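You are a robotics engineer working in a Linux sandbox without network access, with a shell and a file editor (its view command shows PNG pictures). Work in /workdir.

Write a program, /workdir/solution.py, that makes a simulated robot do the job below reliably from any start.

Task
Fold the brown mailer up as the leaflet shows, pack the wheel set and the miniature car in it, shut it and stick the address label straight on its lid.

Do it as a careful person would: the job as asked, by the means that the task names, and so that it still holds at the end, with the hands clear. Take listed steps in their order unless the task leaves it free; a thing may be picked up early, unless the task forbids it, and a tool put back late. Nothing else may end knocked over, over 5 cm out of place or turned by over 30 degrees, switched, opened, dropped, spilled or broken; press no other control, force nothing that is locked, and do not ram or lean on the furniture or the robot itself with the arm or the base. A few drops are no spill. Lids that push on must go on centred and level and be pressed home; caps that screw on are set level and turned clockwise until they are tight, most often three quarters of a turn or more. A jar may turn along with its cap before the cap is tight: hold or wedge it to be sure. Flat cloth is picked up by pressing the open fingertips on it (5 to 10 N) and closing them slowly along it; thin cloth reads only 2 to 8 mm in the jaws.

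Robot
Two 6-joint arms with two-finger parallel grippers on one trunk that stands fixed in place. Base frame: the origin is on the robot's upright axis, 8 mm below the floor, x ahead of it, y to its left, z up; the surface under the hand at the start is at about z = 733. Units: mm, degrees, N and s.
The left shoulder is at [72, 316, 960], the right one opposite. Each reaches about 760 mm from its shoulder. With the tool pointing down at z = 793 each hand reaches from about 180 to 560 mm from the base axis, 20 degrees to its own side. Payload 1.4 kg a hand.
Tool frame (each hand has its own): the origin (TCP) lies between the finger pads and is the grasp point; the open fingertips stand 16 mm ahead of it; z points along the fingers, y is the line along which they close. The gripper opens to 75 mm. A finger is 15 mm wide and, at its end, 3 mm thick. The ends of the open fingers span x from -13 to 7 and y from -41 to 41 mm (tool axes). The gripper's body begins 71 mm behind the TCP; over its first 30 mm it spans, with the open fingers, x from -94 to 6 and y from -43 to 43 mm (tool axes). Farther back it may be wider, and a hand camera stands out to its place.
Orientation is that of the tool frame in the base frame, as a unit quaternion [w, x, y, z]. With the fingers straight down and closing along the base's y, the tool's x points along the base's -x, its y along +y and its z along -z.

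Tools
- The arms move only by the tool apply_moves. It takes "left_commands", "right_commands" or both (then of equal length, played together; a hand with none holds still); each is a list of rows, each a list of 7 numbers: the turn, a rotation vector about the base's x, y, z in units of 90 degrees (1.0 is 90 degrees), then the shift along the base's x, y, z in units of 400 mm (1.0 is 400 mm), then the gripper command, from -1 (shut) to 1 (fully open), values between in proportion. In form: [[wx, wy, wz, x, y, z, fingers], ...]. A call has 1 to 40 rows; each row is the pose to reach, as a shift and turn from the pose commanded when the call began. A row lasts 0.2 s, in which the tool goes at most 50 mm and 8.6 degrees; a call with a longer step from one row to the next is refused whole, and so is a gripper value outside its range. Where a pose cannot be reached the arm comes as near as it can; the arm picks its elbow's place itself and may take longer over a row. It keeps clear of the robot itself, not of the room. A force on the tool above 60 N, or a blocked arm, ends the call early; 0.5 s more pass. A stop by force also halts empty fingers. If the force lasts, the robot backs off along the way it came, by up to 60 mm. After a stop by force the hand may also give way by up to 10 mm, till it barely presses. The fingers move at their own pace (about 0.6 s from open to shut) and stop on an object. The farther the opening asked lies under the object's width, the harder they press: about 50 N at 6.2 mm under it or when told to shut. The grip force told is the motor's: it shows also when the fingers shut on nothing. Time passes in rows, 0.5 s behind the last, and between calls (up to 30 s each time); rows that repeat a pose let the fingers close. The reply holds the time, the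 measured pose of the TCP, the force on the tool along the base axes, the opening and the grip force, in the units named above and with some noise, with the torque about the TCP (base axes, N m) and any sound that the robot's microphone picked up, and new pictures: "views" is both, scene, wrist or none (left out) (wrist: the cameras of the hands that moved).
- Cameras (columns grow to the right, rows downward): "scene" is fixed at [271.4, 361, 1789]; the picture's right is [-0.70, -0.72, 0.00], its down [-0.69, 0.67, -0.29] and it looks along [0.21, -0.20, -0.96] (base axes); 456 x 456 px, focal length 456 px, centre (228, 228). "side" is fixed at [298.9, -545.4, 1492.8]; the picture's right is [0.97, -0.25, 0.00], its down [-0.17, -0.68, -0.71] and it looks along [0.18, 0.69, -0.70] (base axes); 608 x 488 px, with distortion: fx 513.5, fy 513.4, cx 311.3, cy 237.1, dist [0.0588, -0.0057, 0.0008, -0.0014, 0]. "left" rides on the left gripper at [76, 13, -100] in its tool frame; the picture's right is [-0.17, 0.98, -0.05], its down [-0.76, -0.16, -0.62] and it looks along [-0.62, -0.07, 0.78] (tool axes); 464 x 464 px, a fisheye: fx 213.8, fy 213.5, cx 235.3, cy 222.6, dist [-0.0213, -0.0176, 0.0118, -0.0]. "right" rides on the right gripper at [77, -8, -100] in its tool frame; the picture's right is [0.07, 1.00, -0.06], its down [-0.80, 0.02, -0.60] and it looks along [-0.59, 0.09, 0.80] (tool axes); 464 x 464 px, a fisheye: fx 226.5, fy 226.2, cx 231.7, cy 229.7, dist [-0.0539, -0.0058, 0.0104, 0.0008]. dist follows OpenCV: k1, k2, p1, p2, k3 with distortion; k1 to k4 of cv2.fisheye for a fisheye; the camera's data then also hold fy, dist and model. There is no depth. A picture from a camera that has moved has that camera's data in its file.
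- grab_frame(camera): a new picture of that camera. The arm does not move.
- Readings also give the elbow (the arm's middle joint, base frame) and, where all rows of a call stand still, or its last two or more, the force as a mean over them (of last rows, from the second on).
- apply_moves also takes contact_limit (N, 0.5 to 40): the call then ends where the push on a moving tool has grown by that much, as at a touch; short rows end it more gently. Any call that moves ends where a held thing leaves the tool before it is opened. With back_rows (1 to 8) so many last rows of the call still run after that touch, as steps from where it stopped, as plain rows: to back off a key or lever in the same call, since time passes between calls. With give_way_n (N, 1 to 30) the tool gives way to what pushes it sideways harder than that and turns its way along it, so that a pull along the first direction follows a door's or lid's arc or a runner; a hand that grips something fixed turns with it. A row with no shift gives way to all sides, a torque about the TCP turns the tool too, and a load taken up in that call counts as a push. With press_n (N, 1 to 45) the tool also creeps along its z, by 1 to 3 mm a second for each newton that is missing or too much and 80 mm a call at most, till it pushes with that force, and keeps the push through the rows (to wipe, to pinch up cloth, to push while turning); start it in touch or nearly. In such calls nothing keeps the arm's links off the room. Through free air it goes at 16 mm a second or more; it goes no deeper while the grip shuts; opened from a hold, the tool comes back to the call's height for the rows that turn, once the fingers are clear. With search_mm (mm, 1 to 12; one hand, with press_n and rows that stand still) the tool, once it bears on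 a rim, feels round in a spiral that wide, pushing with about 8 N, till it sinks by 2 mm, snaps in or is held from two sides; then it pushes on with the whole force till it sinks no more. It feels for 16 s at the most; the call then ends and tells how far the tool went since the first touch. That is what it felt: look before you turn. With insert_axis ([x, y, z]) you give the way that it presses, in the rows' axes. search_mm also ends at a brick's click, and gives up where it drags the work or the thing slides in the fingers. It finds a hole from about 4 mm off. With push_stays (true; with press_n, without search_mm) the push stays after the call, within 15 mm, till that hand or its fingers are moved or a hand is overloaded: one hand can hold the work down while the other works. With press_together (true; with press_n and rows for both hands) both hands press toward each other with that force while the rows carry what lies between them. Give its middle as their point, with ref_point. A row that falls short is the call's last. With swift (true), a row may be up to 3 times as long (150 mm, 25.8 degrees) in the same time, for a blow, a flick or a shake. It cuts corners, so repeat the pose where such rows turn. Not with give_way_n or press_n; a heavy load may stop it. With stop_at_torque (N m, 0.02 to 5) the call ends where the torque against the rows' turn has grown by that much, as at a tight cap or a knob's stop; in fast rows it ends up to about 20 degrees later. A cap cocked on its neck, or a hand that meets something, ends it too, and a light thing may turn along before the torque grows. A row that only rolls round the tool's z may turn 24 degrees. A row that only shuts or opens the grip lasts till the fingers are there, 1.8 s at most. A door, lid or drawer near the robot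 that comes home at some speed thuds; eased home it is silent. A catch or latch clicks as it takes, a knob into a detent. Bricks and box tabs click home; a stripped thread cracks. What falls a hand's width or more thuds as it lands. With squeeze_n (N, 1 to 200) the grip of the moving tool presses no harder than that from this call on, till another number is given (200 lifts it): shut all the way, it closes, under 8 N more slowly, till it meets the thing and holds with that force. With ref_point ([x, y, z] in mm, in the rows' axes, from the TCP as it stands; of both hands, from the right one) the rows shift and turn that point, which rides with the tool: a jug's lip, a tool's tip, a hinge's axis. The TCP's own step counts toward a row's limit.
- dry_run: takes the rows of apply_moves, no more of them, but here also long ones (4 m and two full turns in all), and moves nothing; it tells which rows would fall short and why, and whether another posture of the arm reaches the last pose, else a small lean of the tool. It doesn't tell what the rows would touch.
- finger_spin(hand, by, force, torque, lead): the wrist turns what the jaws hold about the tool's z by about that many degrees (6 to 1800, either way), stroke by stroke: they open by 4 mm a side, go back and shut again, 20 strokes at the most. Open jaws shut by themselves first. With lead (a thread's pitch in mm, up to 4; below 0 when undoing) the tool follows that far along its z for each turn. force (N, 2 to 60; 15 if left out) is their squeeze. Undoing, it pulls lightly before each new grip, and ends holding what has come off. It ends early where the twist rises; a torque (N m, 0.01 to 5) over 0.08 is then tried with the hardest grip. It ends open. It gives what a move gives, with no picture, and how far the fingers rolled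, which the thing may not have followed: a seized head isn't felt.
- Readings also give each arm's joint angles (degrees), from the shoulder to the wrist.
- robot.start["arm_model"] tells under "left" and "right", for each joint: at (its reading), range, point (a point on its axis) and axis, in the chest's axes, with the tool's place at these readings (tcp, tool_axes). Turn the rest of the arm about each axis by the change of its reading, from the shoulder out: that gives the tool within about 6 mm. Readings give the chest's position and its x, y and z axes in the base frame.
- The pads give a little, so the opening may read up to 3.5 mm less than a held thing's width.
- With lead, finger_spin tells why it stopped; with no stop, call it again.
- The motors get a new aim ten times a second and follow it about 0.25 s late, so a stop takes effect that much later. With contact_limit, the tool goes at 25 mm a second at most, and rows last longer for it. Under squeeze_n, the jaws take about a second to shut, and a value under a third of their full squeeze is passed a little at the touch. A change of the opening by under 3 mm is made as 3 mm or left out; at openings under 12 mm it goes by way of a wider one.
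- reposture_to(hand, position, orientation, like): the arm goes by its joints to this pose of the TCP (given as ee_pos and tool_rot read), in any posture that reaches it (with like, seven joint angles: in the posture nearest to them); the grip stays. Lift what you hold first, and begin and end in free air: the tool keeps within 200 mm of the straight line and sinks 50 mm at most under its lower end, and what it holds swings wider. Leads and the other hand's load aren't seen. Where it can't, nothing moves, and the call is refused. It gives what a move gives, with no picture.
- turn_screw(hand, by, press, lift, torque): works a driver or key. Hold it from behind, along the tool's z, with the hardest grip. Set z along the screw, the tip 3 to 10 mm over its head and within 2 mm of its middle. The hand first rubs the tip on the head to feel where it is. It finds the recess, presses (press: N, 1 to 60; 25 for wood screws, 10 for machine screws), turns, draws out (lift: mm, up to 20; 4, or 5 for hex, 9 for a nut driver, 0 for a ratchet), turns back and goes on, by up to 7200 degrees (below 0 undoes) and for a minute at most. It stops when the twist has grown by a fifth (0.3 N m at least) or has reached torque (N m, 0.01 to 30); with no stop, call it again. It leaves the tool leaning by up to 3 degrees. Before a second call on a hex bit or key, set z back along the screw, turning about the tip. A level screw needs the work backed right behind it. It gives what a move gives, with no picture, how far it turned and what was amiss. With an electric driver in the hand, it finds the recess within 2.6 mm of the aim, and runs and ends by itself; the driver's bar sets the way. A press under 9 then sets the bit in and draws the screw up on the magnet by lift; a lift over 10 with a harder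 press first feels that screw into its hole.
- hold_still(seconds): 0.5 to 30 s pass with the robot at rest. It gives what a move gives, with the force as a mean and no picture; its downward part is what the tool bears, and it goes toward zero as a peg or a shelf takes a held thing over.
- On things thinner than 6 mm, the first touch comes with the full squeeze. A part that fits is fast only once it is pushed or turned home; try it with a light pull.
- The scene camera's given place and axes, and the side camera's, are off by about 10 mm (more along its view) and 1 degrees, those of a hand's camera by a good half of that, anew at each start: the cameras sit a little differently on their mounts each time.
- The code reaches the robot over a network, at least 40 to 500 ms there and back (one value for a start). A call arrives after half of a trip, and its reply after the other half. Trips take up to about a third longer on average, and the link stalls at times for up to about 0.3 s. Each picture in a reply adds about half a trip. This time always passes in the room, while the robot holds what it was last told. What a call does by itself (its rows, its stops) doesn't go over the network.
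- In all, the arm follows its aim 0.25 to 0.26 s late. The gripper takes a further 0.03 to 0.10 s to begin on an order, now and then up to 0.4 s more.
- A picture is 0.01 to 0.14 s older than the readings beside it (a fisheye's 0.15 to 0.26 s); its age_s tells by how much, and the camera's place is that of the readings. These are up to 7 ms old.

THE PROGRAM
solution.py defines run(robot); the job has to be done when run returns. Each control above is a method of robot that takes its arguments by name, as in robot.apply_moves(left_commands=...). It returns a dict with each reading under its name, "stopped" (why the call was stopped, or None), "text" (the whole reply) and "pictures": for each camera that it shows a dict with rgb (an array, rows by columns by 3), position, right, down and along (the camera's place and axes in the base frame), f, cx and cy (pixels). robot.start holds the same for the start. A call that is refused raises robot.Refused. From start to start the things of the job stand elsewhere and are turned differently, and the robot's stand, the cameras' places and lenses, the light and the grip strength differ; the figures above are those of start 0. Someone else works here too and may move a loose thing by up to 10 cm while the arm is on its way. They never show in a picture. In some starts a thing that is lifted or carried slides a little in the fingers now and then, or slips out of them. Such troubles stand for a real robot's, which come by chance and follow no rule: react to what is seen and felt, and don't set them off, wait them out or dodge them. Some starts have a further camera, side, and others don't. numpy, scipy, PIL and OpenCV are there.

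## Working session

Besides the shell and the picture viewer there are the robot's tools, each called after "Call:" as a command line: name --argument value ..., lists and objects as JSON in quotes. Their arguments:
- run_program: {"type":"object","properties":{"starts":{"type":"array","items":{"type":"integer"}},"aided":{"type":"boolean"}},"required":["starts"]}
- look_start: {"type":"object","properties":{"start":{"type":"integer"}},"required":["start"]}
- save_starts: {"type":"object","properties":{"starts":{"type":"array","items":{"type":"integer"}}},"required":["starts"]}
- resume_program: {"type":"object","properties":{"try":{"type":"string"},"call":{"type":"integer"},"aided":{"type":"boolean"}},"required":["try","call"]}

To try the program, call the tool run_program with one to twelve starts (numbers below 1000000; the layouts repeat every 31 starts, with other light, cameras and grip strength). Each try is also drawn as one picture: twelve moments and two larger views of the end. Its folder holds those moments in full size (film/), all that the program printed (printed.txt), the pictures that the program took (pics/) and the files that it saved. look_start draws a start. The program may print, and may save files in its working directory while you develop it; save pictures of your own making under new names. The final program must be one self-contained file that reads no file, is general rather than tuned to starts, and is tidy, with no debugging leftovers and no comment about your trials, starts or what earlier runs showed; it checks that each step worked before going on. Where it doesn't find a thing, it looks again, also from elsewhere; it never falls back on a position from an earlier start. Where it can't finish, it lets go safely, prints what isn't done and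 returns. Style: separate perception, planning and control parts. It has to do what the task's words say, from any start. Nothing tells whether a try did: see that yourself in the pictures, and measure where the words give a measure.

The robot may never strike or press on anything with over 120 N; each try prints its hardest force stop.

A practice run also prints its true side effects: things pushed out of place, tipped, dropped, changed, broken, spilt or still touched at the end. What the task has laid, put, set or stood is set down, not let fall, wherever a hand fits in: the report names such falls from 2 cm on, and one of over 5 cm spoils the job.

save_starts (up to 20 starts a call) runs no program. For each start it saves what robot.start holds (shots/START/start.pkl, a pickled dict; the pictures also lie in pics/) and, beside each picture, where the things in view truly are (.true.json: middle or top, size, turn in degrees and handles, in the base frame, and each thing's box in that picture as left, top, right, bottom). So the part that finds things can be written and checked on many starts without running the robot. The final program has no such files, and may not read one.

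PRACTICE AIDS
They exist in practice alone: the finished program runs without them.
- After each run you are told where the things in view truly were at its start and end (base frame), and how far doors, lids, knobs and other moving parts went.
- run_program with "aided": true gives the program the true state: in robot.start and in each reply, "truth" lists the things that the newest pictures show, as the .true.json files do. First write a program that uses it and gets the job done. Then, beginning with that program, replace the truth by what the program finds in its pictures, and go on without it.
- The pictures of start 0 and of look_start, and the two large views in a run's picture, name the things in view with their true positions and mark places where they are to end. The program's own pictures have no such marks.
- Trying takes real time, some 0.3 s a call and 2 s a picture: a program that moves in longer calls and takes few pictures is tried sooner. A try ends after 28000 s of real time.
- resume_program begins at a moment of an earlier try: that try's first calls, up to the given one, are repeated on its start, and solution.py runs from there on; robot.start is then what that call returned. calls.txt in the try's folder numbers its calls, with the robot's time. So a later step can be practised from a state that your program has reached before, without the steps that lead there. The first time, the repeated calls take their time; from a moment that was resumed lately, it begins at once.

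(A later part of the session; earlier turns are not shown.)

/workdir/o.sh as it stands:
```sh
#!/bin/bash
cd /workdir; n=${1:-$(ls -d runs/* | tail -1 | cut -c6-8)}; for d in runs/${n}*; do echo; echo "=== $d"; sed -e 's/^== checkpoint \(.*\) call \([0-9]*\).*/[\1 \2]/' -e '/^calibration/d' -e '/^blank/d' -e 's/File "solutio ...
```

Call:
resume_program --try "100_start75" --call 405 --aided true

```text
start 75: the program ran to its end; ended at 1191 s after 28 calls; force stops 0; side effects: none; picture: runs/106_start75/film.png
truly, at the start (base frame, mm): brown mailer middle [559.0, 182.0, 733.0], turned 76.0 degrees; wheel set middle [706.0, 406.0, 740.0], turned -8.0 degrees; brown mailer inside top [555.0, 183.0, 734.0], turned 76.0 degrees; miniature car middle [394.0, 456.0, 740.0], turned 45.0 degrees; address label middle [549.0, -189.0, 806.0], turned -86.0 degrees; brown mailer tuck flap middle [318.0, 241.0, 733.0], turned to -0.0 degrees (shut 90.0, open 0.0); brown mailer lid middle [395.0, 222.0, 733.0], turned to -0.0 degrees (shut 90.0, open 0.0); brown mailer left lid wing middle [371.0, 125.0, 733.0], turned to 0.0 degrees (shut 90.0, open 0.0); brown mailer right lid wing middle [419.0, 319.0, 733.0], turned to 0.0 degrees (shut 90.0, open 0.0); brown mailer left back ear middle [452.0, 97.0, 733.0], turned to 0.0 degrees (shut 90.0, open 0.0); brown mailer back wall middle [476.0, 202.0, 733.0], turned to -0.0 degrees (shut 90.0, open 0.0); brown mailer left inner wall middle [514.0, -2.0, 733.0], turned to 0.0 degrees (shut 90.0, open 0.0); brown mailer right back ear middle [503.0, 307.0, 733.0], turned to 0.0 degrees (shut 90.0, open 0.0); brown mailer left wall top middle [522.0, 32.0, 733.0], turned to 0.0 degrees (shut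 90.0, open 0.0); brown mailer left outer wall middle [531.0, 66.0, 733.0], turned to -0.0 degrees (shut 90.0, open 0.0); brown mailer right outer wall middle [587.0, 299.0, 733.0], turned to -0.0 degrees (shut 90.0, open 0.0)
truly, at the end (base frame, mm): brown mailer middle [416.0, 126.0, 733.0], turned -85.0 degrees; wheel set middle [424.0, 105.0, 743.0], turned 5.0 degrees; brown mailer inside top [420.0, 127.0, 734.0], turned -85.0 degrees; miniature car middle [416.0, 162.0, 743.0], turned 4.0 degrees; address label middle [549.0, -189.0, 806.0], turned -86.0 degrees; brown mailer right wall top middle [424.0, 42.0, 796.0], turned to 91.6 degrees (shut 90.0, open 0.0); brown mailer left wall top middle [408.0, 211.0, 796.0], turned to 89.8 degrees (shut 90.0, open 0.0); brown mailer right outer wall middle [424.0, 38.0, 764.0], turned to 89.6 degrees (shut 90.0, open 0.0); brown mailer right lid wing middle [424.0, 51.0, 770.0], turned to 92.1 degrees (shut 90.0, open 0.0); brown mailer right inner wall middle [423.0, 45.0, 764.0], turned to 87.7 degrees (shut 90.0, open 0.0); brown mailer left outer wall middle [408.0, 215.0, 764.0], turned to 89.6 degrees (shut 90.0, open 0.0); brown mailer right front ear middle [393.0, 39.0, 763.0], turned to 89.6 degrees (shut 90.0, open 0.0); brown mailer right back ear middle [453.0, 44.0, 762.0], turned to 90.0 degrees (shut 90.0, open 0.0); brown mailer left lid wing middle [410.0, 202.0, 770.0], turned to 92.9 degrees (shut 90.0, open 0.0); brown mailer left inner wall middle [408.0, 207.0, 765.0], turned to 89.5 degrees (shut 90.0, open 0.0); brown mailer left front ear middle [378.0, 208.0, 763.0], turned to 89.5 degrees (shut 90.0, open 0.0)
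truly, parts that move: brown mailer tuck flap turns from 90 (shut) to 0 (open) degrees: -0 at the start, -54.7 to 110.1 on the way, 88.1 at the end; brown mailer lid turns from 90 (shut) to 0 (open) degrees: -0 at the start, -17.4 to 91.5 on the way, 91.5 at the end; brown mailer left lid wing turns from 90 (shut) to 0 (open) degrees: 0 at the start, -4.9 to 161 on the way, 92.9 at the end; brown mailer right lid wing turns from 90 (shut) to 0 (open) degrees: 0 at the start, -1.5 to 159.5 on the way, 92.1 at the end; brown mailer left back ear turns from 90 (shut) to 0 (open) degrees: 0 at the start, -61 to 168.2 on the way, 89.5 at the end; brown mailer back wall turns from 90 (shut) to 0 (open) degrees: -0 at the start, -0 to 155.7 on the way, 91.1 at the end; brown mailer left inner wall turns from 90 (shut) to 0 (open) degrees: 0 at the start, -0.4 to 134.5 on the way, 89.5 at the end; brown mailer right back ear turns from 90 (shut) to 0 (open) degrees: 0 at the start, -61 to 171.5 on the way, 90 at the end
```

```bash
cd /workdir && ./o.sh
```

```text
=== runs/106_start75
resumed crease_lid 100_start75 0.20
 #422 l[-15 5 132] e[0 3 2] F[1 -3 -3] w50 flap=108 lid=17
 #423 l[-15 -24 73] e[1 4 4] F[2 1 -11] w52 flap=106 lid=68
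 #424 l[-15 -41 74] e[-5 -6 -10] F[0 0 -2] w75 flap=88 lid=91 F=89 moved[-5 -13 8] t0
[shut 433]
```

```bash
cd /workdir && ./mk.sh exp/g.py && wc -l solution.py src/*.py && cat exp/g.py && cat o.sh && cat src/dev.py
```

```text
  2615 solution.py
   121 src/10_geometry.py
   138 src/20_arm.py
   123 src/30_mailer.py
    39 src/35_things.py
    93 src/40_camera.py
   139 src/42_fit.py
   107 src/44_track.py
   129 src/46_site.py
    70 src/50_paths.py
   323 src/52_folds.py
   156 src/54_goods.py
   192 src/56_stations.py
   202 src/60_control.py
   629 src/70_job.py
    37 src/base0.py
    95 src/dev.py
    33 src/kin0.py
  5241 total

LONG={'B':'back','F':'front','lid':'lid','flap':'flap'}
for _n,_s in (('left','l'),('right','r')): LONG.update({_s+'be':_n+' back ear',_s+'fe':_n+' front ear',_s+'O':_n+' outer',_s+'T':_n+' top',_s+'I':_n+' inner',_s+'W':_n+' wing'})
USE_TRUTH=False
class DevJob(Job):
    def __init__(s,robot):
        super().__init__(robot); s.ang={}; s.W=Pose(); s.tb=None; s.nfit=0; s.note()
    def note(s):
        T,a=truth_of(s.robot.moved); s.ang.update(a)
        if 'brown mailer' in T: s.tb=true_box(s.robot.moved); s.tilt=T['brown mailer'].get('tilt',0)
    def play(s,moves,frame=None):
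        for m in moves:
            before=dict(s.ang); b=s.tb; super().play([m],frame); s.note(); H=s.arms[m.hand]; R=(frame or s.mailer.pose).R.T
            ch=' '.join('%s=%.0f'%(k,v) for k,v in s.ang.items() if abs(v-before.get(k,0))>=2); e=R@(H.tip.p-H.aim.p)
            if b and (s.tb.gap(b)[0]>6 or s.tb.gap(b)[1]>3 or s.tilt>2) and not (frame and frame.p[0]>100 and s.tb.gap(frame)[0]<12 and s.tilt<3): ch+=' moved%s t%d'%(difference(b,s.tb)[[0,1,5]].round().astype(int),s.tilt)
            t=truth_of(s.robot.moved)[0].get('address label')
            if t and s.verbose and frame and frame.p[2]>s.table_height+50: ch+=' label%s %.0f t%d'%((frame.inverse()@(s.W@t['centre'])).round().astype(int),t['yaw']+s.W.yaw-frame.yaw,t['tilt'])
            if (ch and s.verbose) or (abs(m.steps[-1].pose.p[0]+15)<.1 and m.steps[-1].push.any() and 40<m.steps[-1].grip<60) or 'moved' in ch or np.abs(e).max()>10: print('   #%d %s%s e%s F%s w%.0f'%(s.robot.n,m.hand[0],m.steps[-1].pose.p.round().astype(int),e.round().astype(int),(-R@H.force).round().astype(int),H.width),ch)
    def calibrate(s,v,d):
        P=super().calibrate(v,d); s.note()
        if s.tb: s.W=s.mailer.pose@s.tb.inverse(); print('blank',s.mailer.pose.p,'%.0f'%s.mailer.pose.yaw,'off',(s.mailer.pose.p-s.tb.p),'%.1f'%s.W.yaw)
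        if s.calibration.cost>(100 if s.table else 40): print('cal cost %.0f'%s.calibration.cost)
        if not s.table: s.dump('survey',P,s.mailer)
        return P
    def dump(s,name,P,*more):
        Q=[copy(p) for p in P]
        for p in Q: p.rgb=p.rgb.astype(np.uint8); p.tint=p.light=p.clear=None
        with open(name+'.pkl','wb') as f: _P(f).dump((Q,s.palettes,*more))
    def fit(s,P,expected,ranges):
        s.note(); f=super().fit(P,expected,ranges); true=s.tb and Mailer(s.W@s.tb,{LONG[k]:v for k,v in s.ang.items() if abs(v)>=1 or LONG[k] in expected.angles})
        if true: true.pose.p[2]=s.table_height
        s.dump('fit_%03d'%s.robot.n,P,expected,ranges,true)
        if not true: print(' #%d fit %.2f'%(s.robot.n,f.agreement),f.mailer.pose.p[:2],'%.0f'%f.mailer.pose.yaw,*['%s=%.0f'%(k,f.mailer.angles[n]) for k,n in LONG.items() if n in ranges]); return f
        d=difference(true.pose,f.mailer.pose)[[0,1,5]]; off={k:f.mailer.angles.get(n,0) for k,n in LONG.items() if n in ranges and abs(f.mailer.angles[n])>5 and abs(f.mailer.angles[n]-s.ang.get(k,0))>4 or k in truth_of(s.robot.moved)[1] and k[1:] not in 'TI' and abs(f.mailer.angles.get(n,0)-s.ang.get(k,0))>8}
        off={k:v for k,v in off.items() if not (k=='flap' and (s.ang.get(k,0)<0 or s.ang.get('lid',0)>80) or k[1:] in('be','fe') and s.ang.get(k[0]+'O',0)>85)}
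        if off or np.abs(d).max()>4 or f.agreement<(.6 if expected.angles else .5): print(' #%d fit %.2f'%(s.robot.n,f.agreement),d.round().astype(int),*['%s=%.0f(%.0f)'%(k,v,s.ang.get(k,0)) for k,v in off.items()])
        if USE_TRUTH: f=type('F',(),dict(mailer=Mailer(f.mailer.pose if np.abs(d).max()<3 or not expected.angles else true.pose,true.angles),good=True))
        return f
    def locate_good(s,name):
        g=super().locate_good(name); t=truth_of(s.robot.moved)[0].get(name)
        if t and (np.abs((g.pose.p-s.W@t['centre'])[:2]).max()>6 or abs(wrap(g.pose.yaw-t['yaw'],180))>5): print(' #%d'%s.robot.n,name[:5],g.pose.p[:2].round(),'%.0f'%g.pose.yaw,g.size[:2].round(),*(('err',(g.pose.p-s.W@t['centre'])[:2],'%.0f'%wrap(g.pose.yaw-t['yaw'],180)) if t else ()))
        return g
    def survey(s):
        super().survey(); t=s.table; print('table',t.pose.p,'%.0f'%t.pose.yaw,t.depth,'feeder',t.feeder.pose.p[:2],'%.0f'%t.feeder.pose.yaw,'stations',*['%d,%d,%.0f:%.0f'%(*p.p[:2],p.yaw,s.loads[n].cost(p,t)) for n,p in s.stations.items()])
_fl=fit_label
def fit_label(p,pose):
    l,sh=_fl(p,pose); print('label',p.hand[0],difference(pose,l)[[0,1,5]],'%.2f'%sh); return l,sh
LAST=None
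VERBOSE=''.split()
HOLDS=lambda: {**{k:v for k,v in globals().items() if k.startswith(('HOLD_','GRIP_')) and isinstance(v,list)},**HOLD_BY_FRONT_WALL}
@harness
def run(robot):
    name,J=restore(robot); J=J or DevJob(robot); names=[f.__name__ for f in Job.STEPS]
    if name: J.pinch=getattr(J,'pinch',None); J.hold=HOLDS().get(J.hold_name)
    if name=='survey' or name and not getattr(J,'quarter_turn',None): J.plan()
    for n in names[names.index(name)+1 if name else 0:]:
        J.verbose=n in VERBOSE; J.do(getattr(type(J),n)); J.hold_name=next((k for k,v in HOLDS().items() if v is J.hold),None); checkpoint(robot,n,J)
        if n==LAST: return
    J.come_clear()
#!/bin/bash
cd /workdir; n=${1:-$(ls -d runs/* | tail -1 | cut -c6-8)}; for d in runs/${n}*; do echo; echo "=== $d"; sed -e 's/^== checkpoint \(.*\) call \([0-9]*\).*/[\1 \2]/' -e '/^calibration/d' -e '/^blank/d' -e 's/File "solution.py", line [0-9]*, in //g' -e 's/  */ /g' -e 's/\[ /[/g' -e '/^#[0-9]* hardest press/d' -e 's/\[fold_/[/; s/\[roll_/[/' $d/out.txt | cut -c1-150 | tail -n ${2:-400} | awk '/^\[/{printf "%s",$0; p=1; next} {if(p)print ""; p=0; print}'; done

# ---- practice harness -------------------------------------------------------------------------------
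import pickle, os, sys, time, io, contextlib, traceback
np.set_printoptions(precision=1, suppress=True, linewidth=220)
SHORT={'back wall':'B','front wall':'F','lid':'lid','tuck flap':'flap'}
for _n,_s in (('left','l'),('right','r')):
    SHORT.update({_n+' back ear':_s+'be',_n+' front ear':_s+'fe',_n+' outer wall':_s+'O',_n+' wall top':_s+'T',_n+' inner wall':_s+'I',_n+' lid wing':_s+'W'})
def truth_of(reply):
    T={t['name']:t for t in reply.get('truth',[])}
    ang={SHORT[n[13:]]:t['now'] for n,t in T.items() if 'now' in t and n[13:] in SHORT}
    return T,ang
def truth_line(reply):
    T,ang=truth_of(reply); m=T.get('brown mailer')
    return ('box %s %.0f t%d '%([int(x) for x in m['centre']],m['yaw'],m.get('tilt',0)) if m else '')+' '.join('%s=%.0f'%(k,ang[k]) for k in SHORT.values() if abs(ang.get(k,0))>=1)
class Tap:
    def __init__(s,robot):
        s._r=robot; s.said=''; s.when=0; s.start=robot.start; s.Refused=robot.Refused; s.n=0; s.last=s.moved=robot.start; s.nmoved=0; s.f=open('calls.pkl','wb'); pickle.dump(('start',{},robot.start),s.f)
    def __getattr__(s,name):
        def call(**kw):
            r=getattr(s._r,name)(**kw); s.n+=1; s.last=r
            if 'left_ee_pos' in r: s.moved=r; s.nmoved=s.n
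            pickle.dump((name,kw,r),s.f); s.f.flush()
            extra=[l for l in r['text'].split('\n') if not l.startswith(('t:','left_','right_','chest','left joints allow','right joints allow','taken','stops so far'))]
            if extra and name!='dry_run' and not (extra[0][:30]==s.said and s.n<s.when+4): print('#%d'%s.n,re.sub(r', approached as far as the arm can: row \d+|the arm would |; the commanded pose.*','','; '.join(extra))[:120])
            if extra: s.said,s.when=extra[0][:30],s.n
            return r
        return call
def harness(body):
    def run(robot):
        with open('out.txt','w',buffering=1) as f, contextlib.redirect_stdout(f):
            try: body(Tap(robot))
            except Exception: print(*[l.strip()[:150] for l in traceback.format_exc(limit=-3,chain=False).split('\n')[1:] if l.strip(' ~^') and not l.startswith('    ')],sep=' | ')
    return run
def offline(arms,run):
    cal=pickle.load(open('/workdir/cal_off.pkl','rb'))
    for h in HANDS:
        x=cal[(run,h)]; arms[h].errors=ArmErrors(h,np.r_[x[:6]+x[18:24]*[0,1,1,0,0,0],x[12:18],-x[24:30],x[30:33],x[42:44],x[6:12]]); arms[h].take_reading_as_aim()
def tool(p,x_dir,lean=(0,0,0)):
    x=unit(x_dir); return Pose(p,turn(lean)@np.array([x,np.cross(-Z,x),-Z]).T)
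def true_box(reply):
    T,_=truth_of(reply); m=T['brown mailer']; a=[0];b=[m['centre'][0]+1j*m['centre'][1]]
    for k,v in {'back wall':53.5j,'front wall':-53.5j,'left outer wall':-88.3,'right outer wall':88.3}.items():
        t=T.get('brown mailer '+k)
        if t: a.append(v); b.append(t['pivot'][0]+1j*t['pivot'][1])
    a=np.array(a);b=np.array(b); yaw=m['yaw']
    if len(a)>2: yaw+=np.clip(wrap(np.degrees(np.angle(((b-b.mean())*np.conj(a-a.mean())).sum()))-yaw),-.5,.5)*.7
    c=(b-a*np.exp(1j*np.radians(yaw))).mean()
    return level_pose(c.real,c.imag,(m['centre'][2]+sum(m['foot_top_z']))/3,yaw)

import glob
def _key(r): return '%.2f_%.1f_%.1f'%(r['t'],r['left_ee_pos'][0],r['right_ee_pos'][1])
class _P(pickle.Pickler):
    def persistent_id(s,o): return 'robot' if isinstance(o,Tap) else ('cls:'+o.__name__ if isinstance(o,type) and globals().get(o.__name__) is o and o.__module__==Pose.__module__ else None)
class _U(pickle.Unpickler):
    def persistent_load(s,i): return s.robot if i=='robot' else globals()[i[4:]]
def checkpoint(robot,name,state):
    with open('ck_%s.pkl'%_key(robot.moved),'wb') as f: _P(f).dump((name,robot.nmoved,state))
    print('== checkpoint',name,'call',robot.nmoved,'t=%.0f'%robot.moved['t'])
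def restore(robot):
    if robot.start['t']==0: return None,None
    k=np.array(_key(robot.start).split('_'),float); fs=sorted(glob.glob('/workdir/runs/*/ck_*.pkl'))[::-1]
    d=[np.abs((np.array(os.path.basename(f)[3:-4].split('_'),float)-k)).sum() for f in fs]; f=fs[int(np.argmin(d))]
    u=_U(open(f,'rb')); u.robot=robot; name,robot.n,state=u.load(); print('resumed',name,f.split('/')[3],'%.2f'%min(d)); robot.nmoved=robot.n
    return name,state
def aimed(p,along,x_dir):
    z=unit(along); x=unit(np.asarray(x_dir,float)-z*(z@np.asarray(x_dir,float))); return Pose(p,np.array([x,np.cross(z,x),z]).T)
class Lab:
    def __init__(s,robot):
        s.robot=robot; s.arms=Arms(robot); s.box=true_box(robot.last); s.z=s.box.p[2]; offline(s.arms,'004_start18' if s.z>725 else '004_start8')
    def see(s):
        if 'brown mailer' not in truth_of(s.robot.moved)[0]: return
        b=true_box(s.robot.moved); s.box=level_pose(b.p[0],b.p[1],s.z,b.yaw); s.ang=truth_of(s.robot.moved)[1]
    def mv(s,h,P,speed=SLOW,tag=None,**k):
        paths=P if h is None else {h:P}; out={}
        for g,P in paths.items():
            P=[p if isinstance(p,Step) else Step(p) for p in P]; out[g]=[Step(s.box@p.pose,p.grip,s.box.R@p.push,p.contact) for p in P]
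            lean=max(s.arms[g].errors.within_reach(p.pose).gap(p.pose)[1] for p in out[g])
            if lean>3: print('LEAN',g,tag,'%.0f'%lean)
        r=s.arms.move(out,speed,**k)
        if tag: s.show(tag,*paths)
        return r
    def at(s,h): return s.box.inverse()@s.arms[h].aim
    def up(s,h,w,grip=None):
        a=s.at(h); s.mv(h,[a,Step(Pose((a.p[0],a.p[1],w),a.R),grip)],BRISK)
    def show(s,tag,*hs):
        b=s.box; print('#%d'%s.robot.n,tag,*['%s %s e%s F%s w%.0f'%(h[0],(b.inverse()@s.arms[h].tip.p).round().astype(int),(b.R.T@(s.arms[h].tip.p-s.arms[h].aim.p)).round().astype(int),(-b.R.T@s.arms[h].force).round().astype(int),s.arms[h].width) for h in hs],truth_line(s.robot.moved))
def stages(*S):
    @harness
    def run(robot):
        name,lab=restore(robot); lab=lab or Lab(robot); names=[f.__name__ for f in S]
        for f in S[names.index(name)+1 if name in names else 0:]:
            lab.see(); f(lab); checkpoint(robot,f.__name__,lab)
    return run

Step.contact=np.zeros(3)
```

```bash
cd /workdir && cat src/70_job.py
```

```text
# =====================================================================================================
# The job: looking and moving
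# =====================================================================================================

class Worker:
    """Knows the arms and what has been seen so far; looks at things and plays moves."""

    def __init__(self, robot):
        self.robot, self.arms = robot, Arms(robot)
        self.calibration, self.palettes = Calibration(), {}
        self.mailer, self.table, self.goods = None, None, {}
        self.hold, self.pinch = None, None

    @property
    def table_height(self):
        return self.mailer.pose.p[2] if self.mailer else USUAL_TABLE_HEIGHT

    def play(self, moves, frame=None):
        for move in moves:
            steps = [step.within(frame or self.mailer.pose) for step in move.steps]
            if move.firm:
                self.arms.push_through(move.hand, steps)
            else:
                self.arms.move({move.hand: steps}, **move.options)
            if self.arms[move.hand].tip.gap(self.arms[move.hand].aim)[0] > (40 if move.steps[-1].push.any() else 25):
                raise Mishap('the %s hand did not get to its place' % move.hand)

    def retire(self, *hands):
        self.arms.move({hand: [Step(resting(hand, self.table_height), 0)] for hand in hands}, FAST)

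    def let_go(self, hand, height=95, grip=None):
        """Eases off, opens to the given width and rises to that height over the table."""
        pose = self.arms[hand].aim
        self.arms.move({hand: [pose, Step(pose, grip)]}, SLOW, rest=2 if grip else 0, squeeze_n=FULL_SQUEEZE)
        if pose.p[2] < self.table_height + height:
            self.arms.move({hand: [Pose((*pose.p[:2], self.table_height + height), pose.R)]}, BRISK)

    def take_hold(self, moves):
        """Holds the mailer in this way, unless it is held so already."""
        if self.hold is not moves:
            self.release_hold()
            self.play(moves)
            self.hold = moves

    def release_hold(self, height=95):
        """The hand opens, as shut fingers may cling to the card; one that grips leaves the way it came, one that presses rises."""
        hold, self.hold = self.hold, None
        if hold and any('squeeze_n' in move.options for move in hold):
            hand, way_in = hold[0].hand, hold[0].steps + hold[1].steps
            self.let_go(hand, 0, way_in[0].grip)
            self.play([Move(hand, way_in[::-1], BRISK)], self.arms[hand].aim @ way_in[-1].pose.inverse())
        elif hold:
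            self.let_go(hold[0].hand, height, max(hold[0].steps[0].grip or 0, 12))
        if hold and height > 90:
            self.arms.settle(hold[0].hand)

    @staticmethod
    def tries(complaint, count=3):
        yield from range(count)
        raise Failure(complaint)

    @contextmanager
    def guarded(self):
        """After a mishap both hands come clear, so that the step can be looked at and tried again."""
        try:
            yield
        except Mishap as mishap:
            print('Backing off:', mishap)
            self.come_clear()

    def come_clear(self):
        """Both hands stop pushing where they are, open, rise (over the lid, if they are near it) and retire."""
        holder = self.hold[0].hand if self.hold else RIGHT
        with suppress(Mishap):
            self.arms.move({hand: [self.arms[hand].tip] for hand in HANDS}, SLOW)
        for hand in (OTHER[holder], holder):
            with suppress(Mishap):
                if hand == holder:
                    self.release_hold(0)
            with suppress(Mishap):
                near_lid = self.mailer and self.mailer.angles.get('back', 0) > 30 and self.mailer.pose.gap(self.arms[hand].tip)[0] < 280
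                has_label = hand == RIGHT and self.pinch
                self.let_go(hand, 250 if near_lid else 130, None if has_label else min(OPEN, self.arms[hand].width + 25))
        for hand in HANDS + HANDS[:1]:
            with suppress(Mishap):
                self.retire(hand)
                self.arms.settle(hand)

    def look(self, views):
        """Takes the hands to these poses and gives their pictures."""
        if any(self.arms[hand].in_doubt for hand in views):
            self.arms.move({hand: [pose] for hand, pose in views.items()}, FAST)
            for hand in views:
                self.arms.settle(hand)
        reply = self.arms.move({hand: [Step(pose, 0)] for hand, pose in views.items()}, FAST, rest=4, views='wrist')
        return [self.picture(hand, reply) for hand in views]

    def picture(self, hand, reply=None):
        if not reply or hand not in reply['pictures']:
            reply = self.robot.grab_frame(camera=hand)
        return Picture(reply['pictures'][hand], self.arms[hand])

    def look_down_at(self, hand, target, distance, lean=15):
        homeward = unit((arm_foot(hand) - target)[:2])
        return self.look({hand: viewing(self.arms[hand].errors, target, distance, homeward, -lean * homeward)})[0]

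    def inspect(self, hands, target, expected=None, spread=25):
        """Measures the mailer anew; the panels in `expected` have been bent to about these angles."""
        expected = expected or {}
        before = {name: int(self.mailer.angles.get(name, 0)) for name in expected}
        ranges = {name: (min(before[name], angle - spread), max(before[name], angle + spread)) for name, angle in expected.items()}
        leans = ((-18, 28), (4, 46)) if expected else ((-15, 28),)
        guess, fits = self.mailer.folded(expected), []
        for attempt in self.tries('the mailer could not be made out', 4):
            pictures = []
            for ahead, aside in leans:
                pictures += self.look({hand: viewing(self.arms[hand].errors, guess.pose @ target, 210 + 20 * attempt, -X,
                                                     (ahead - 6 * attempt, (aside - 4 * attempt) * SIDE[hand])) for hand in hands})
            fits.append(self.fit(pictures, guess, ranges))
            best = max(fits, key=lambda fit: fit.agreement)
            if best.good and (best.agreement > 0.62 - 0.06 * attempt or not guess.angles):
                self.mailer = best.mailer
                return self.mailer.angles
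            guess = Mailer(best.mailer.pose, guess.angles)

    def fit(self, pictures, expected, ranges):
        return MailerFit(pictures, self.palettes, self.table, expected, ranges)

    def sight_blank(self, picture):
        """A sighting of the flat blank, near where it is thought to be or else anywhere; None if it doesn't show."""
        for search in (False, True) if picture.hand in self.palettes else (True,):
            blank = search_blank(picture, self.table_height) if search else self.mailer
            palette = self.palettes.get(picture.hand) or Palette(picture, blank)
            sighting = Sighting(picture, palette, blank)
            if sighting.good:
                self.palettes[picture.hand], self.mailer = palette, blank
                return sighting
        return None

    def find_blank(self):
        for hand, x, y in ((RIGHT, 440, 20), (LEFT, 460, 180), (RIGHT, 420, -160), (LEFT, 560, 60)):
            self.retire(OTHER[hand])
            if self.sight_blank(self.look_down_at(hand, vec(x, y, self.table_height), 300)):
                return
        raise Failure('the flat mailer was not found')

    def calibrate(self, views, distance):
        """Looks at the flat blank from many sides; this tells the errors of the arms and where it lies."""
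        for _ in self.tries('the pictures of the flat mailer do not agree'):
            pictures, sightings = [], []
            for hand in (RIGHT, LEFT):
                self.retire(OTHER[hand])
                for view in calibration_views(self.arms[hand].errors, self.mailer, views, distance):
                    with self.guarded():
                        pictures += self.look({hand: view})
                        sightings.append(self.sight_blank(pictures[-1]))
            shift = self.calibration.add(self.mailer.pose, [sighting for sighting in sightings if sighting])
            if shift:
                break
            self.find_blank()
        self.mailer = Mailer(self.calibration.places[-1])
        for hand in HANDS:
            self.arms[hand].recalibrate(self.calibration.errors[hand])
        for picture in pictures:
            picture.pose = picture.posture.camera_pose(self.calibration.errors[picture.hand])
        for thing in [self.table, self.table.feeder, *self.goods.values()] if self.table else ():
            thing.pose = shift @ thing.pose
        return pictures

    def locate_feeder(self, near):
        for attempt in self.tries('the label feeder was not found', 4):
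            spot = near + ((0, 0, 0), (0, 0, 0), (80, -120, 0), (-60, -150, 0))[attempt]
            picture = self.look_down_at(RIGHT, spot + FEEDER_SIZE[2] * Z, 200 if attempt else 170)
            feeder, score = search_feeder([picture], self.palettes, spot, 260)
            if score > 0.45:
                return feeder

    def locate_label(self):
        """The label on the feeder, or None."""
        for distance in (90, 120, 150):
            if not self.pinch:
                self.table.feeder = self.locate_feeder(self.table.feeder.pose.p)
            guess = self.table.feeder.pose @ Pose(LABEL_ON_FEEDER)
            label, share = fit_label(self.look_down_at(RIGHT, guess.p, distance, 0), guess)
            if share > 0.5:
                return label
        return None

    def sight_label(self, expected):
        """The label against its place on the lid, or None; seen from over the middle, a bend doesn't seem a skew."""
        for view in islice((view for view in LABEL_VIEWS if self.arms.can_reach(LEFT, self.mailer.pose @ view)), 3):
            picture, = self.look({LEFT: self.mailer.pose @ view})
            fit = self.fit([picture], self.mailer, {})
            place = (fit.mailer if fit.good else self.mailer).pose @ LABEL_PLACE
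            label, share = fit_label(picture, place @ expected)
            if share > 0.45:
                return place.inverse() @ label
        return None

    def locate_good(self, name):
        """Looks closely at where a good was last seen, and round the left of the table if it isn't there."""
        spots = [self.table.pose @ spot for spot in ((130, -150, 0), (360, -150, 0), (130, -400, 0), (360, -400, 0), (40, -250, 0), (200, -600, 0))]
        spots = ([self.goods[name].pose.p] if name in self.goods else []) + spots
        for _ in self.tries('the %s was not found' % name, len(spots)):
            spot = spots.pop(0)
            height = 280 if np.linalg.norm(spot - self.mailer.pose.p) < 240 and self.mailer.angles else 170
            good = find_good(name, self.look_down_at(LEFT, spot, height), self.palettes[LEFT], self.table, spot, 250)
            if good:
                self.goods[name] = good
                if np.linalg.norm(good.pose.p - spot) < 60:
                    return good
                spots.insert(0, good.pose.p)


# =====================================================================================================
# The job: its steps
# =====================================================================================================

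class Job(Worker):
    def __init__(self, robot):
        super().__init__(robot)
        self.loads, self.stations, self.quarter_turn = {}, {}, []

    def survey(self):
        self.find_blank()
        pictures = self.calibrate(FIRST_VIEWS, 250)
        pictures.append(self.look_down_at(LEFT, self.mailer.pose.p + (40, 300, 0), 260))
        feeder = self.locate_feeder(search_feeder(pictures, self.palettes, self.mailer.pose.p + (60, -350, 0), 320)[0].pose.p)
        self.table = find_table(pictures, self.palettes, self.mailer, feeder)
        self.plan()
        for name in PACKING_PLACES:
            for picture in pictures[::-1]:
                good = find_good(name, picture, self.palettes[picture.hand], self.table, self.table.pose @ (230, -250, 0), 330)
                if good:
                    self.goods[name] = good
                    break
            else:
                self.locate_good(name)

    def plan(self):
        places = [level_pose(x, y, self.table_height, yaw) @ LABEL_PLACE for x, y, yaw in ((430, 80, FACING), (460, 140, FACING + 10))]
        self.loads = workloads(plan_pinch(self.arms[RIGHT].errors, self.table.feeder.pose @ Pose(LABEL_ON_FEEDER), places))
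        self.stations = plan_stations(self.loads, self.table)
        self.quarter_turn = plan_turn(Mailer(self.stations['long walls'], WALLS_UP), self.stations[LEFT], self.table)

    def others(self, name):
        return [good for other, good in self.goods.items() if other != name]

    def pick_up(self, name):
        """Takes a good in the left hand and lifts it a little."""
        reserve = JOINT_RESERVE
        for _ in self.tries('the %s could not be picked up' % name, 6):
            good = self.locate_good(name)
            box = [Block(self.mailer.pose @ part.pose, part.size) for part in OPEN_BOX if 'back' in self.mailer.angles]
            grasp = plan_grasp(self.arms[LEFT].errors, good, self.others(name) + box, reserve)
            with self.guarded():
                if not grasp:
                    self.play(rake(good), Pose())
                    continue
                self.play(straddle_good(grasp), Pose())
                if self.arms[LEFT].tip.p[2] > grasp.pose.p[2] + 7:
                    raise Mishap('the fingers came down on something')
                self.play(grip_good(grasp), Pose())
                if self.arms[LEFT].width > 0.5 * good.size[1]:
                    self.arms.move({LEFT: [grasp.pose.shifted(15 * Z)]}, SLOW, carrying=True)
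                    return grasp
                self.let_go(LEFT, grip=grasp.opening)
            reserve += 1

    def carry(self, grasp, path, goal):
        """Carries the held good along a path and sets it down; where the way is barred, it is put back."""
        hand = self.arms[LEFT]
        try:
            self.play(lower_good(path, goal), Pose())
        except Mishap:
            if hand.width < 10:
                raise
            passed, goal = path[:np.argmin([hand.tip.gap(pose)[0] for pose in path])], grasp.pose
            aloft = Pose((*hand.tip.p[:2], self.table_height + 100), hand.tip.R)
            self.play(lower_good([aloft, *passed[::-1], goal.shifted(20 * Z)], goal), Pose())
        self.play(leave_good(goal, hand.width), Pose())

    def swept(self, route=()):
        """Where on the table the mailer or a hand will pass, or a good would be out of reach behind the lid."""
        hulls = [self.stations[name] @ load.hull[load.hull[:, 2] < 35] for name, load in self.loads.items()]
        hulls += [pose @ (scale * FLAT_OUTLINE) for pose in route for scale in (1, 0.4)]
        hulls += [pose @ FLAT_OUTLINE[np.abs(FLAT_OUTLINE[:, 1]) < 60] for pose in self.quarter_turn]
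< truncated lines 290-311 >
...me].pose.p - arm_foot(LEFT)))
            self.retire(RIGHT)
            self.park(name, self.pick_up(name), swept)
            self.locate_good(name)

    def is_at(self, station, lenience):
        """Whether the mailer stands about as well as at a station."""
        load, goal = self.loads[station], self.stations[station]
        goal.p[2] = self.table_height
        return (np.all(self.mailer.pose.gap(goal) < vec(15, 4) * lenience)
                or load.cost(self.mailer.pose, self.table) < load.cost(goal, self.table) + 2 * lenience)

    def slide_blank(self):
        lenience = 1.0
        for _ in self.tries('the flat mailer could not be slid into place', 12):
            if self.is_at('long walls', lenience):
                break
            lenience += 0.5 * self.is_at('long walls', 3)
            strokes = plan_strokes(self.mailer.pose, self.stations['long walls'], self.table)
            self.clear_the_way([pose for _, route in strokes for pose in route])
            with self.guarded():
                self.stroke(*strokes[0])
            self.inspect(HANDS, BALANCE_POINT)
        self.clear_the_way([self.mailer.pose])
        self.calibrate(WORKING_VIEWS, 210)

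    def stroke(self, cage, route):
        """The fingertips feel for the table and then barely press on it, so that they slide freely."""
        def both(speed, *stops, **options):
            paths = {hand: [cage.step(hand, pose, felt[hand] + w, *more) for pose, w, *more in stops] for hand in HANDS}
            return self.arms.move(paths, speed, **options)

        def feel():
            return {hand: np.clip(self.arms[hand].tip.p[2] - self.table_height, -8, 6) for hand in HANDS}

        def strayed(pose):
            return np.any(self.mailer.pose.gap(pose) > vec(25, 12))

        self.inspect(HANDS, BALANCE_POINT)
        if strayed(route[0]):
            return
        pose, felt = self.mailer.pose, dict.fromkeys(HANDS, 0.0)
        both(FAST, (pose, 100, 10), (pose, 30, 10))
        both(SLOW, (pose, 0, 10), (pose, -4, 10, 3), rest=2)
        felt = feel()
        both(CREEP, (pose, -4, 10), (pose, -4, 0), rest=1)
        for start in range(1, len(route), 5):
            poses, felt = route[start:start + 5], feel()
            reply, pose = both(SLOW, *[(pose, -4, 0) for pose in poses], rest=2, views='wrist'), poses[-1]
            fit = self.fit([self.picture(hand, reply) for hand in HANDS], Mailer(pose), {})
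            self.mailer = fit.mailer if fit.good else Mailer(pose)
            if strayed(pose) or not fit.good:
                break
        both(SLOW, (pose, 2, 3), (pose, 20, 5))
        both(FAST, (pose, 120, 10))

    def prise_up(self, hand, panel, name, target, hold=None):
        for attempt in self.tries('the %s could not be bent up' % name, 7):
            if self.mailer.angles.get(name, 0) > 8:
                return
            with self.guarded():
                if hold:
                    self.take_hold(hold)
                self.inspect([hand], target)
                self.play(prise(hand, panel, attempt))
            self.inspect([hand], target, {name: 16}, spread=16)

    def prise_edges(self):
        for hand, panel, target in ((LEFT, 'flap', (0, 150, 0)), (RIGHT, 'front', (0, -40, 0))):
            self.retire(OTHER[hand])
            self.prise_up(hand, panel, panel, target)

    def fold_back_wall(self):
        self.play([beside_long_wall(LEFT)])
        for attempt in self.tries('the back wall does not stay up', 4):
            with self.guarded():
                if self.mailer.angles.get('back', 0) < 55:
                    self.take_hold(HOLD_FOR_LID)
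                    self.inspect([LEFT], (0, 150, 0))
                    self.play(take_flap())
                    if self.arms[LEFT].width < CARD / 4:
                        raise Mishap('the fingers missed the flap')
                    self.play(swing_lid())
                    self.release_hold(12)
                self.take_hold(HOLD_FOR_BACK_WALL)
                self.play(set_back_wall(1 + 0.3 * attempt))
                self.release_hold()
            angle = self.inspect(HANDS, (0, 50, 40), {'back': 88, 'lid': 0, 'flap': -10, 'left back ear': -25, 'right back ear': -25})['back']
            self.play([beside_long_wall(LEFT)])
            if angle > 85 - attempt:
                return

    def fold_front_wall(self):
        self.play([beside_long_wall(RIGHT)])
        for attempt in self.tries('the front wall does not stay up', 4):
            with self.guarded():
                self.take_hold(HOLD_FOR_FRONT_WALL)
                self.play(set_front_wall(1 + 0.3 * attempt))
            if self.inspect([RIGHT], (0, -110, 20), {'front': 88, 'left front ear': -25, 'right front ear': -25})['front'] > 85 - attempt:
                return

    def bring_to(self, station, lenience=1.0):
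        """Slides the box by its front wall; tells whether that was needed."""
        goal = self.stations[station]
        for attempt in self.tries('the mailer could not be moved into place', 5):
            if self.is_at(station, lenience + attempt / 3):
                return attempt > 0
            with self.guarded():
                self.release_hold()
                self.retire(RIGHT)
                if self.mailer.angles.get('flap', 0) > 30:
                    self.play([beside_end(LEFT)])
                self.take_hold(GRIP_FOR_TURNING)
                held = GRIP_FOR_TURNING[-1].steps[-1]
                self.arms.move({LEFT: [held.within(pose) for pose in plan_turn(self.mailer, goal, self.table)]}, BRISK, rest=1)
                self.mailer = Mailer(goal, self.mailer.angles)
                self.release_hold()
            self.inspect(HANDS, (0, 0, 30))

    def fold_ears(self, hand, hold):
        target = (60 * END[hand], 0, 20)
        self.prise_up(hand, 'inner', hand + ' inner', (100 * END[hand], 0, 10), hold)
        for _ in self.tries('the %s ears do not stay in' % hand):
            loose = [wall for wall in ('back', 'front') if self.mailer.angles['%s %s ear' % (hand, wall)] < 60]
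            if not loose:
                return
            self.bring_to(hand, 3)
            with self.guarded():
                self.take_hold(hold)
                for wall in loose:
                    self.play(fold_ear(hand, wall))
            self.inspect([hand], target, {'%s %s ear' % (hand, wall): 95 for wall in loose}, spread=10)

    def fold_left_ears(self):
        self.bring_to(LEFT)
        self.play([beside_end(LEFT)])
        self.fold_ears(LEFT, HOLD_FOR_EARS)
        self.take_hold(HOLD_FOR_EARS)
        self.play(draw_walls_in(LEFT) + [beside_end(LEFT)])

    def roll_left_wall(self):
        self.lock_end_wall(LEFT, HOLD_FOR_ROLLING)

    def fold_right_ears(self):
        self.bring_to(RIGHT)
        self.release_hold()
        self.play([beside_end(RIGHT)])
        self.fold_ears(RIGHT, HOLD_BY_LEFT_WALL)

    def roll_right_wall(self):
        self.lock_end_wall(RIGHT, HOLD_BY_LEFT_WALL)

    def lock_end_wall(self, hand, hold):
        panels = [hand + ' ' + panel for panel in ('outer', 'top', 'inner')]
        for _ in self.tries('the %s end wall does not lock' % hand, 4):
            if self.mailer.angles.get(panels[0], 0) > 80:
                return
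            self.bring_to(hand, 3)
            self.arms.sounds = ''
            with self.guarded():
                self.take_hold(hold)
                self.inspect([hand], (100 * END[hand], 0, 10))
                self.play(roll_end_wall(hand, lying=self.mailer.angles.get(panels[0], 0) < 25))
                self.press_tabs_home(hand)
                self.play(leave_end_wall(hand))
            if 'click' in self.arms.sounds:
                self.mailer = self.mailer.folded(dict.fromkeys(held_by_tabs(hand), 89.5))
                self.inspect([hand], (70 * END[hand], 0, 20))
            else:
                self.inspect([hand], (100 * END[hand], 0, 20), dict(zip(panels, (52, 36, 68))), 20)

    def press_tabs_home(self, hand):
        for force in (42, 46, 50, 50):
            self.play(squeeze_end_wall(hand))
            for up in range(2, 15, 2):
                if self.arms[hand].width > 10.2:
                    self.play(ease_end_wall(hand, up))
            if self.arms[hand].squeeze > 14:
                self.play(loosen_on_end_wall(hand))
            self.play(press_end_wall(hand, force) + square_end_wall(hand))
            if 'click' in self.arms.sounds:
                return

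    def pack(self):
        self.release_hold()
        self.bring_to('packing')
        self.retire(RIGHT)
        for _ in self.tries('the goods could not be packed', 8):
            self.inspect([LEFT], (-20, 0, 20))
            if self.bring_to('packing', 3):
                self.retire(RIGHT)
            picture, = self.look({LEFT: self.mailer.pose @ pointing((55, -15, 135), -X, (-10, -12))})
            seen = {name: find_inside(name, picture, self.palettes[LEFT], self.mailer) for name in PACKING_PLACES}
            outside = [name for name, u in seen.items() if u is None]
            self.play([beside_end(LEFT)])
            if not outside:
                return
            self.goods = {name: self.goods[name] for name in outside if name in self.goods}
            usual = PACKING_PLACES[outside[0]]
            self.pack_good(outside[0], -usual if any(u and u * usual > 0 for u in seen.values()) else usual)

    def pack_good(self, name, u):
        grasp, box = self.pick_up(name), self.mailer.pose
        if not grasp.fits_box:
            return self.park(name, grasp, self.swept())
        inside = packing_pose(u, grasp)
        with self.guarded():
            self.carry(grasp, [box @ pose for pose in way_into_box(box.inverse() @ grasp.pose, inside)], box @ inside)

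    def crease_lid(self):
        """Bends the tuck flap and the wings about square to the upright lid."""
        bent = {'lid': 0, 'flap': int(self.mailer.angles['flap'])}
        for _ in self.tries('the flap and the wings do not stay bent', 8):
            angles = self.inspect(HANDS, (0, 0, 60), bent)
            slack = [hand for hand in HANDS if angles.get(hand + ' wing', 0) < 80]
            if angles['flap'] < 45:
                hand, moves, bent = LEFT, crease_flap(self.mailer.lid_lean, angles['flap']), {'lid': 0, 'flap': 65}
            elif slack:
                hand, moves, bent = slack[0], crease_wing(slack[0]), {'lid': 0, slack[0] + ' wing': 92}
            else:
                return
            self.bring_to('packing', 3)
            with self.guarded():
                self.play([beside_end(hand), beside_end(OTHER[hand])])
                self.take_hold(HOLD_BY_FRONT_WALL[OTHER[hand]])
                self.play(moves)
                self.release_hold()

    def shut(self):
        """A lid that is ajar is pressed down again; one that has sprung half open is raised and tucked in anew."""
        for attempt in self.tries('the lid does not stay shut', 5):
            with self.guarded():
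                if 25 < self.mailer.lid_lean < 70:
                    self.work_on_lid(raise_lid(self.mailer.lid_lean, self.mailer.angles['flap']))
                    self.crease_lid()
                if self.mailer.lid_lean < 70:
                    self.bring_to('closing')
                    self.work_on_lid(tuck_flap_in(self.mailer.lid_lean, self.mailer.angles['flap']) + press_lid())
                else:
                    self.play([beside_end(RIGHT), Move(LEFT, [Step(Pose((-15, -35, 130), OVER_LID), 56)], FAST)] + press_lid())
                self.play(leave_lid())
            self.inspect(HANDS, (0, 0, 40), {'lid': 90, 'flap': 90})
            if self.mailer.lid_lean > 87 - 3 * attempt:
                return

    def work_on_lid(self, moves):
        self.play([beside_end(hand) for hand in HANDS])
        self.take_hold(HOLD_BY_RIGHT_RIM)
        self.play(moves + LEAVE_RIGHT_RIM)
        self.release_hold(130)

    def stick_label(self):
        """Holds the label square over the lid, lays it down and pins its far end."""
        for attempt in self.tries('the label could not be taken from the feeder', 4):
            feeder_empty = (attempt or not self.pinch) and not self.peel_label()
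            self.inspect([LEFT], (0, 0, 40))
            self.play(BESIDE_LABEL)
            if self.square_label(self.mailer.pose @ LABEL_PLACE) or feeder_empty:
                break
        self.play(self.pinch.lay() + PIN_LABEL, self.mailer.pose @ LABEL_PLACE)

    def peel_label(self):
        """Takes the label from the feeder, with a last look from close by; tells whether it was still there."""
        self.retire(LEFT)
        label = self.locate_label()
        if label:
            pinch = plan_pinch(self.arms[RIGHT].errors, label, [self.mailer.pose @ LABEL_PLACE])
            hover, *moves = pinch.peel()
            self.play([hover], label)
            seen, share = fit_label(self.picture(RIGHT), label)
            self.play(moves, seen if share > 0.6 else label)
            self.pinch = pinch
        elif not self.pinch:
            raise Failure('there is no label on the feeder')
        return bool(label)

    def square_label(self, place):
        """Tells whether the label is in the fingers."""
        for attempt in range(4):
            self.play(self.pinch.show(), place)
            seen = self.sight_label(self.pinch.shown)
            if not seen:
                return attempt > 0
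            if self.pinch.correct(seen) < 1:
                break
        return True

    def smooth_label(self):
        place, pinch, self.pinch = self.mailer.pose @ LABEL_PLACE, self.pinch, None
        self.play(pinch.leave() if pinch else [], place)
        self.let_go(LEFT)
        self.retire(RIGHT)
        self.play(SMOOTH_LABEL, place)
        seen = self.sight_label(Pose())
        if not seen or abs(seen.yaw) > 4:
            raise Failure('the label does not lie straight on the lid')

    STEPS = {survey: 'finding the things', slide_blank: 'laying the flat mailer out', prise_edges: 'lifting its edges',
             fold_back_wall: 'the back wall', fold_front_wall: 'the front wall', fold_left_ears: 'the left ears',
             roll_left_wall: 'the left end wall', fold_right_ears: 'the right ears', roll_right_wall: 'the right end wall',
             pack: 'packing the goods', crease_lid: 'bending the flap and the wings', shut: 'shutting the lid',
             stick_label: 'sticking the label on', smooth_label: 'smoothing the label down straight'}

    def do(self, step):
        for _ in self.tries('the arms were stopped again and again'):
            with self.guarded():
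                return step(self)


def run(robot):
    job = Job(robot)
    undone = dict(Job.STEPS)
    try:
        for step in Job.STEPS:
            job.do(step)
            del undone[step]
    except Failure as failure:
        print('Stopped: %s. Not done: %s.' % (failure, ', '.join(undone.values())))
    job.come_clear()
```

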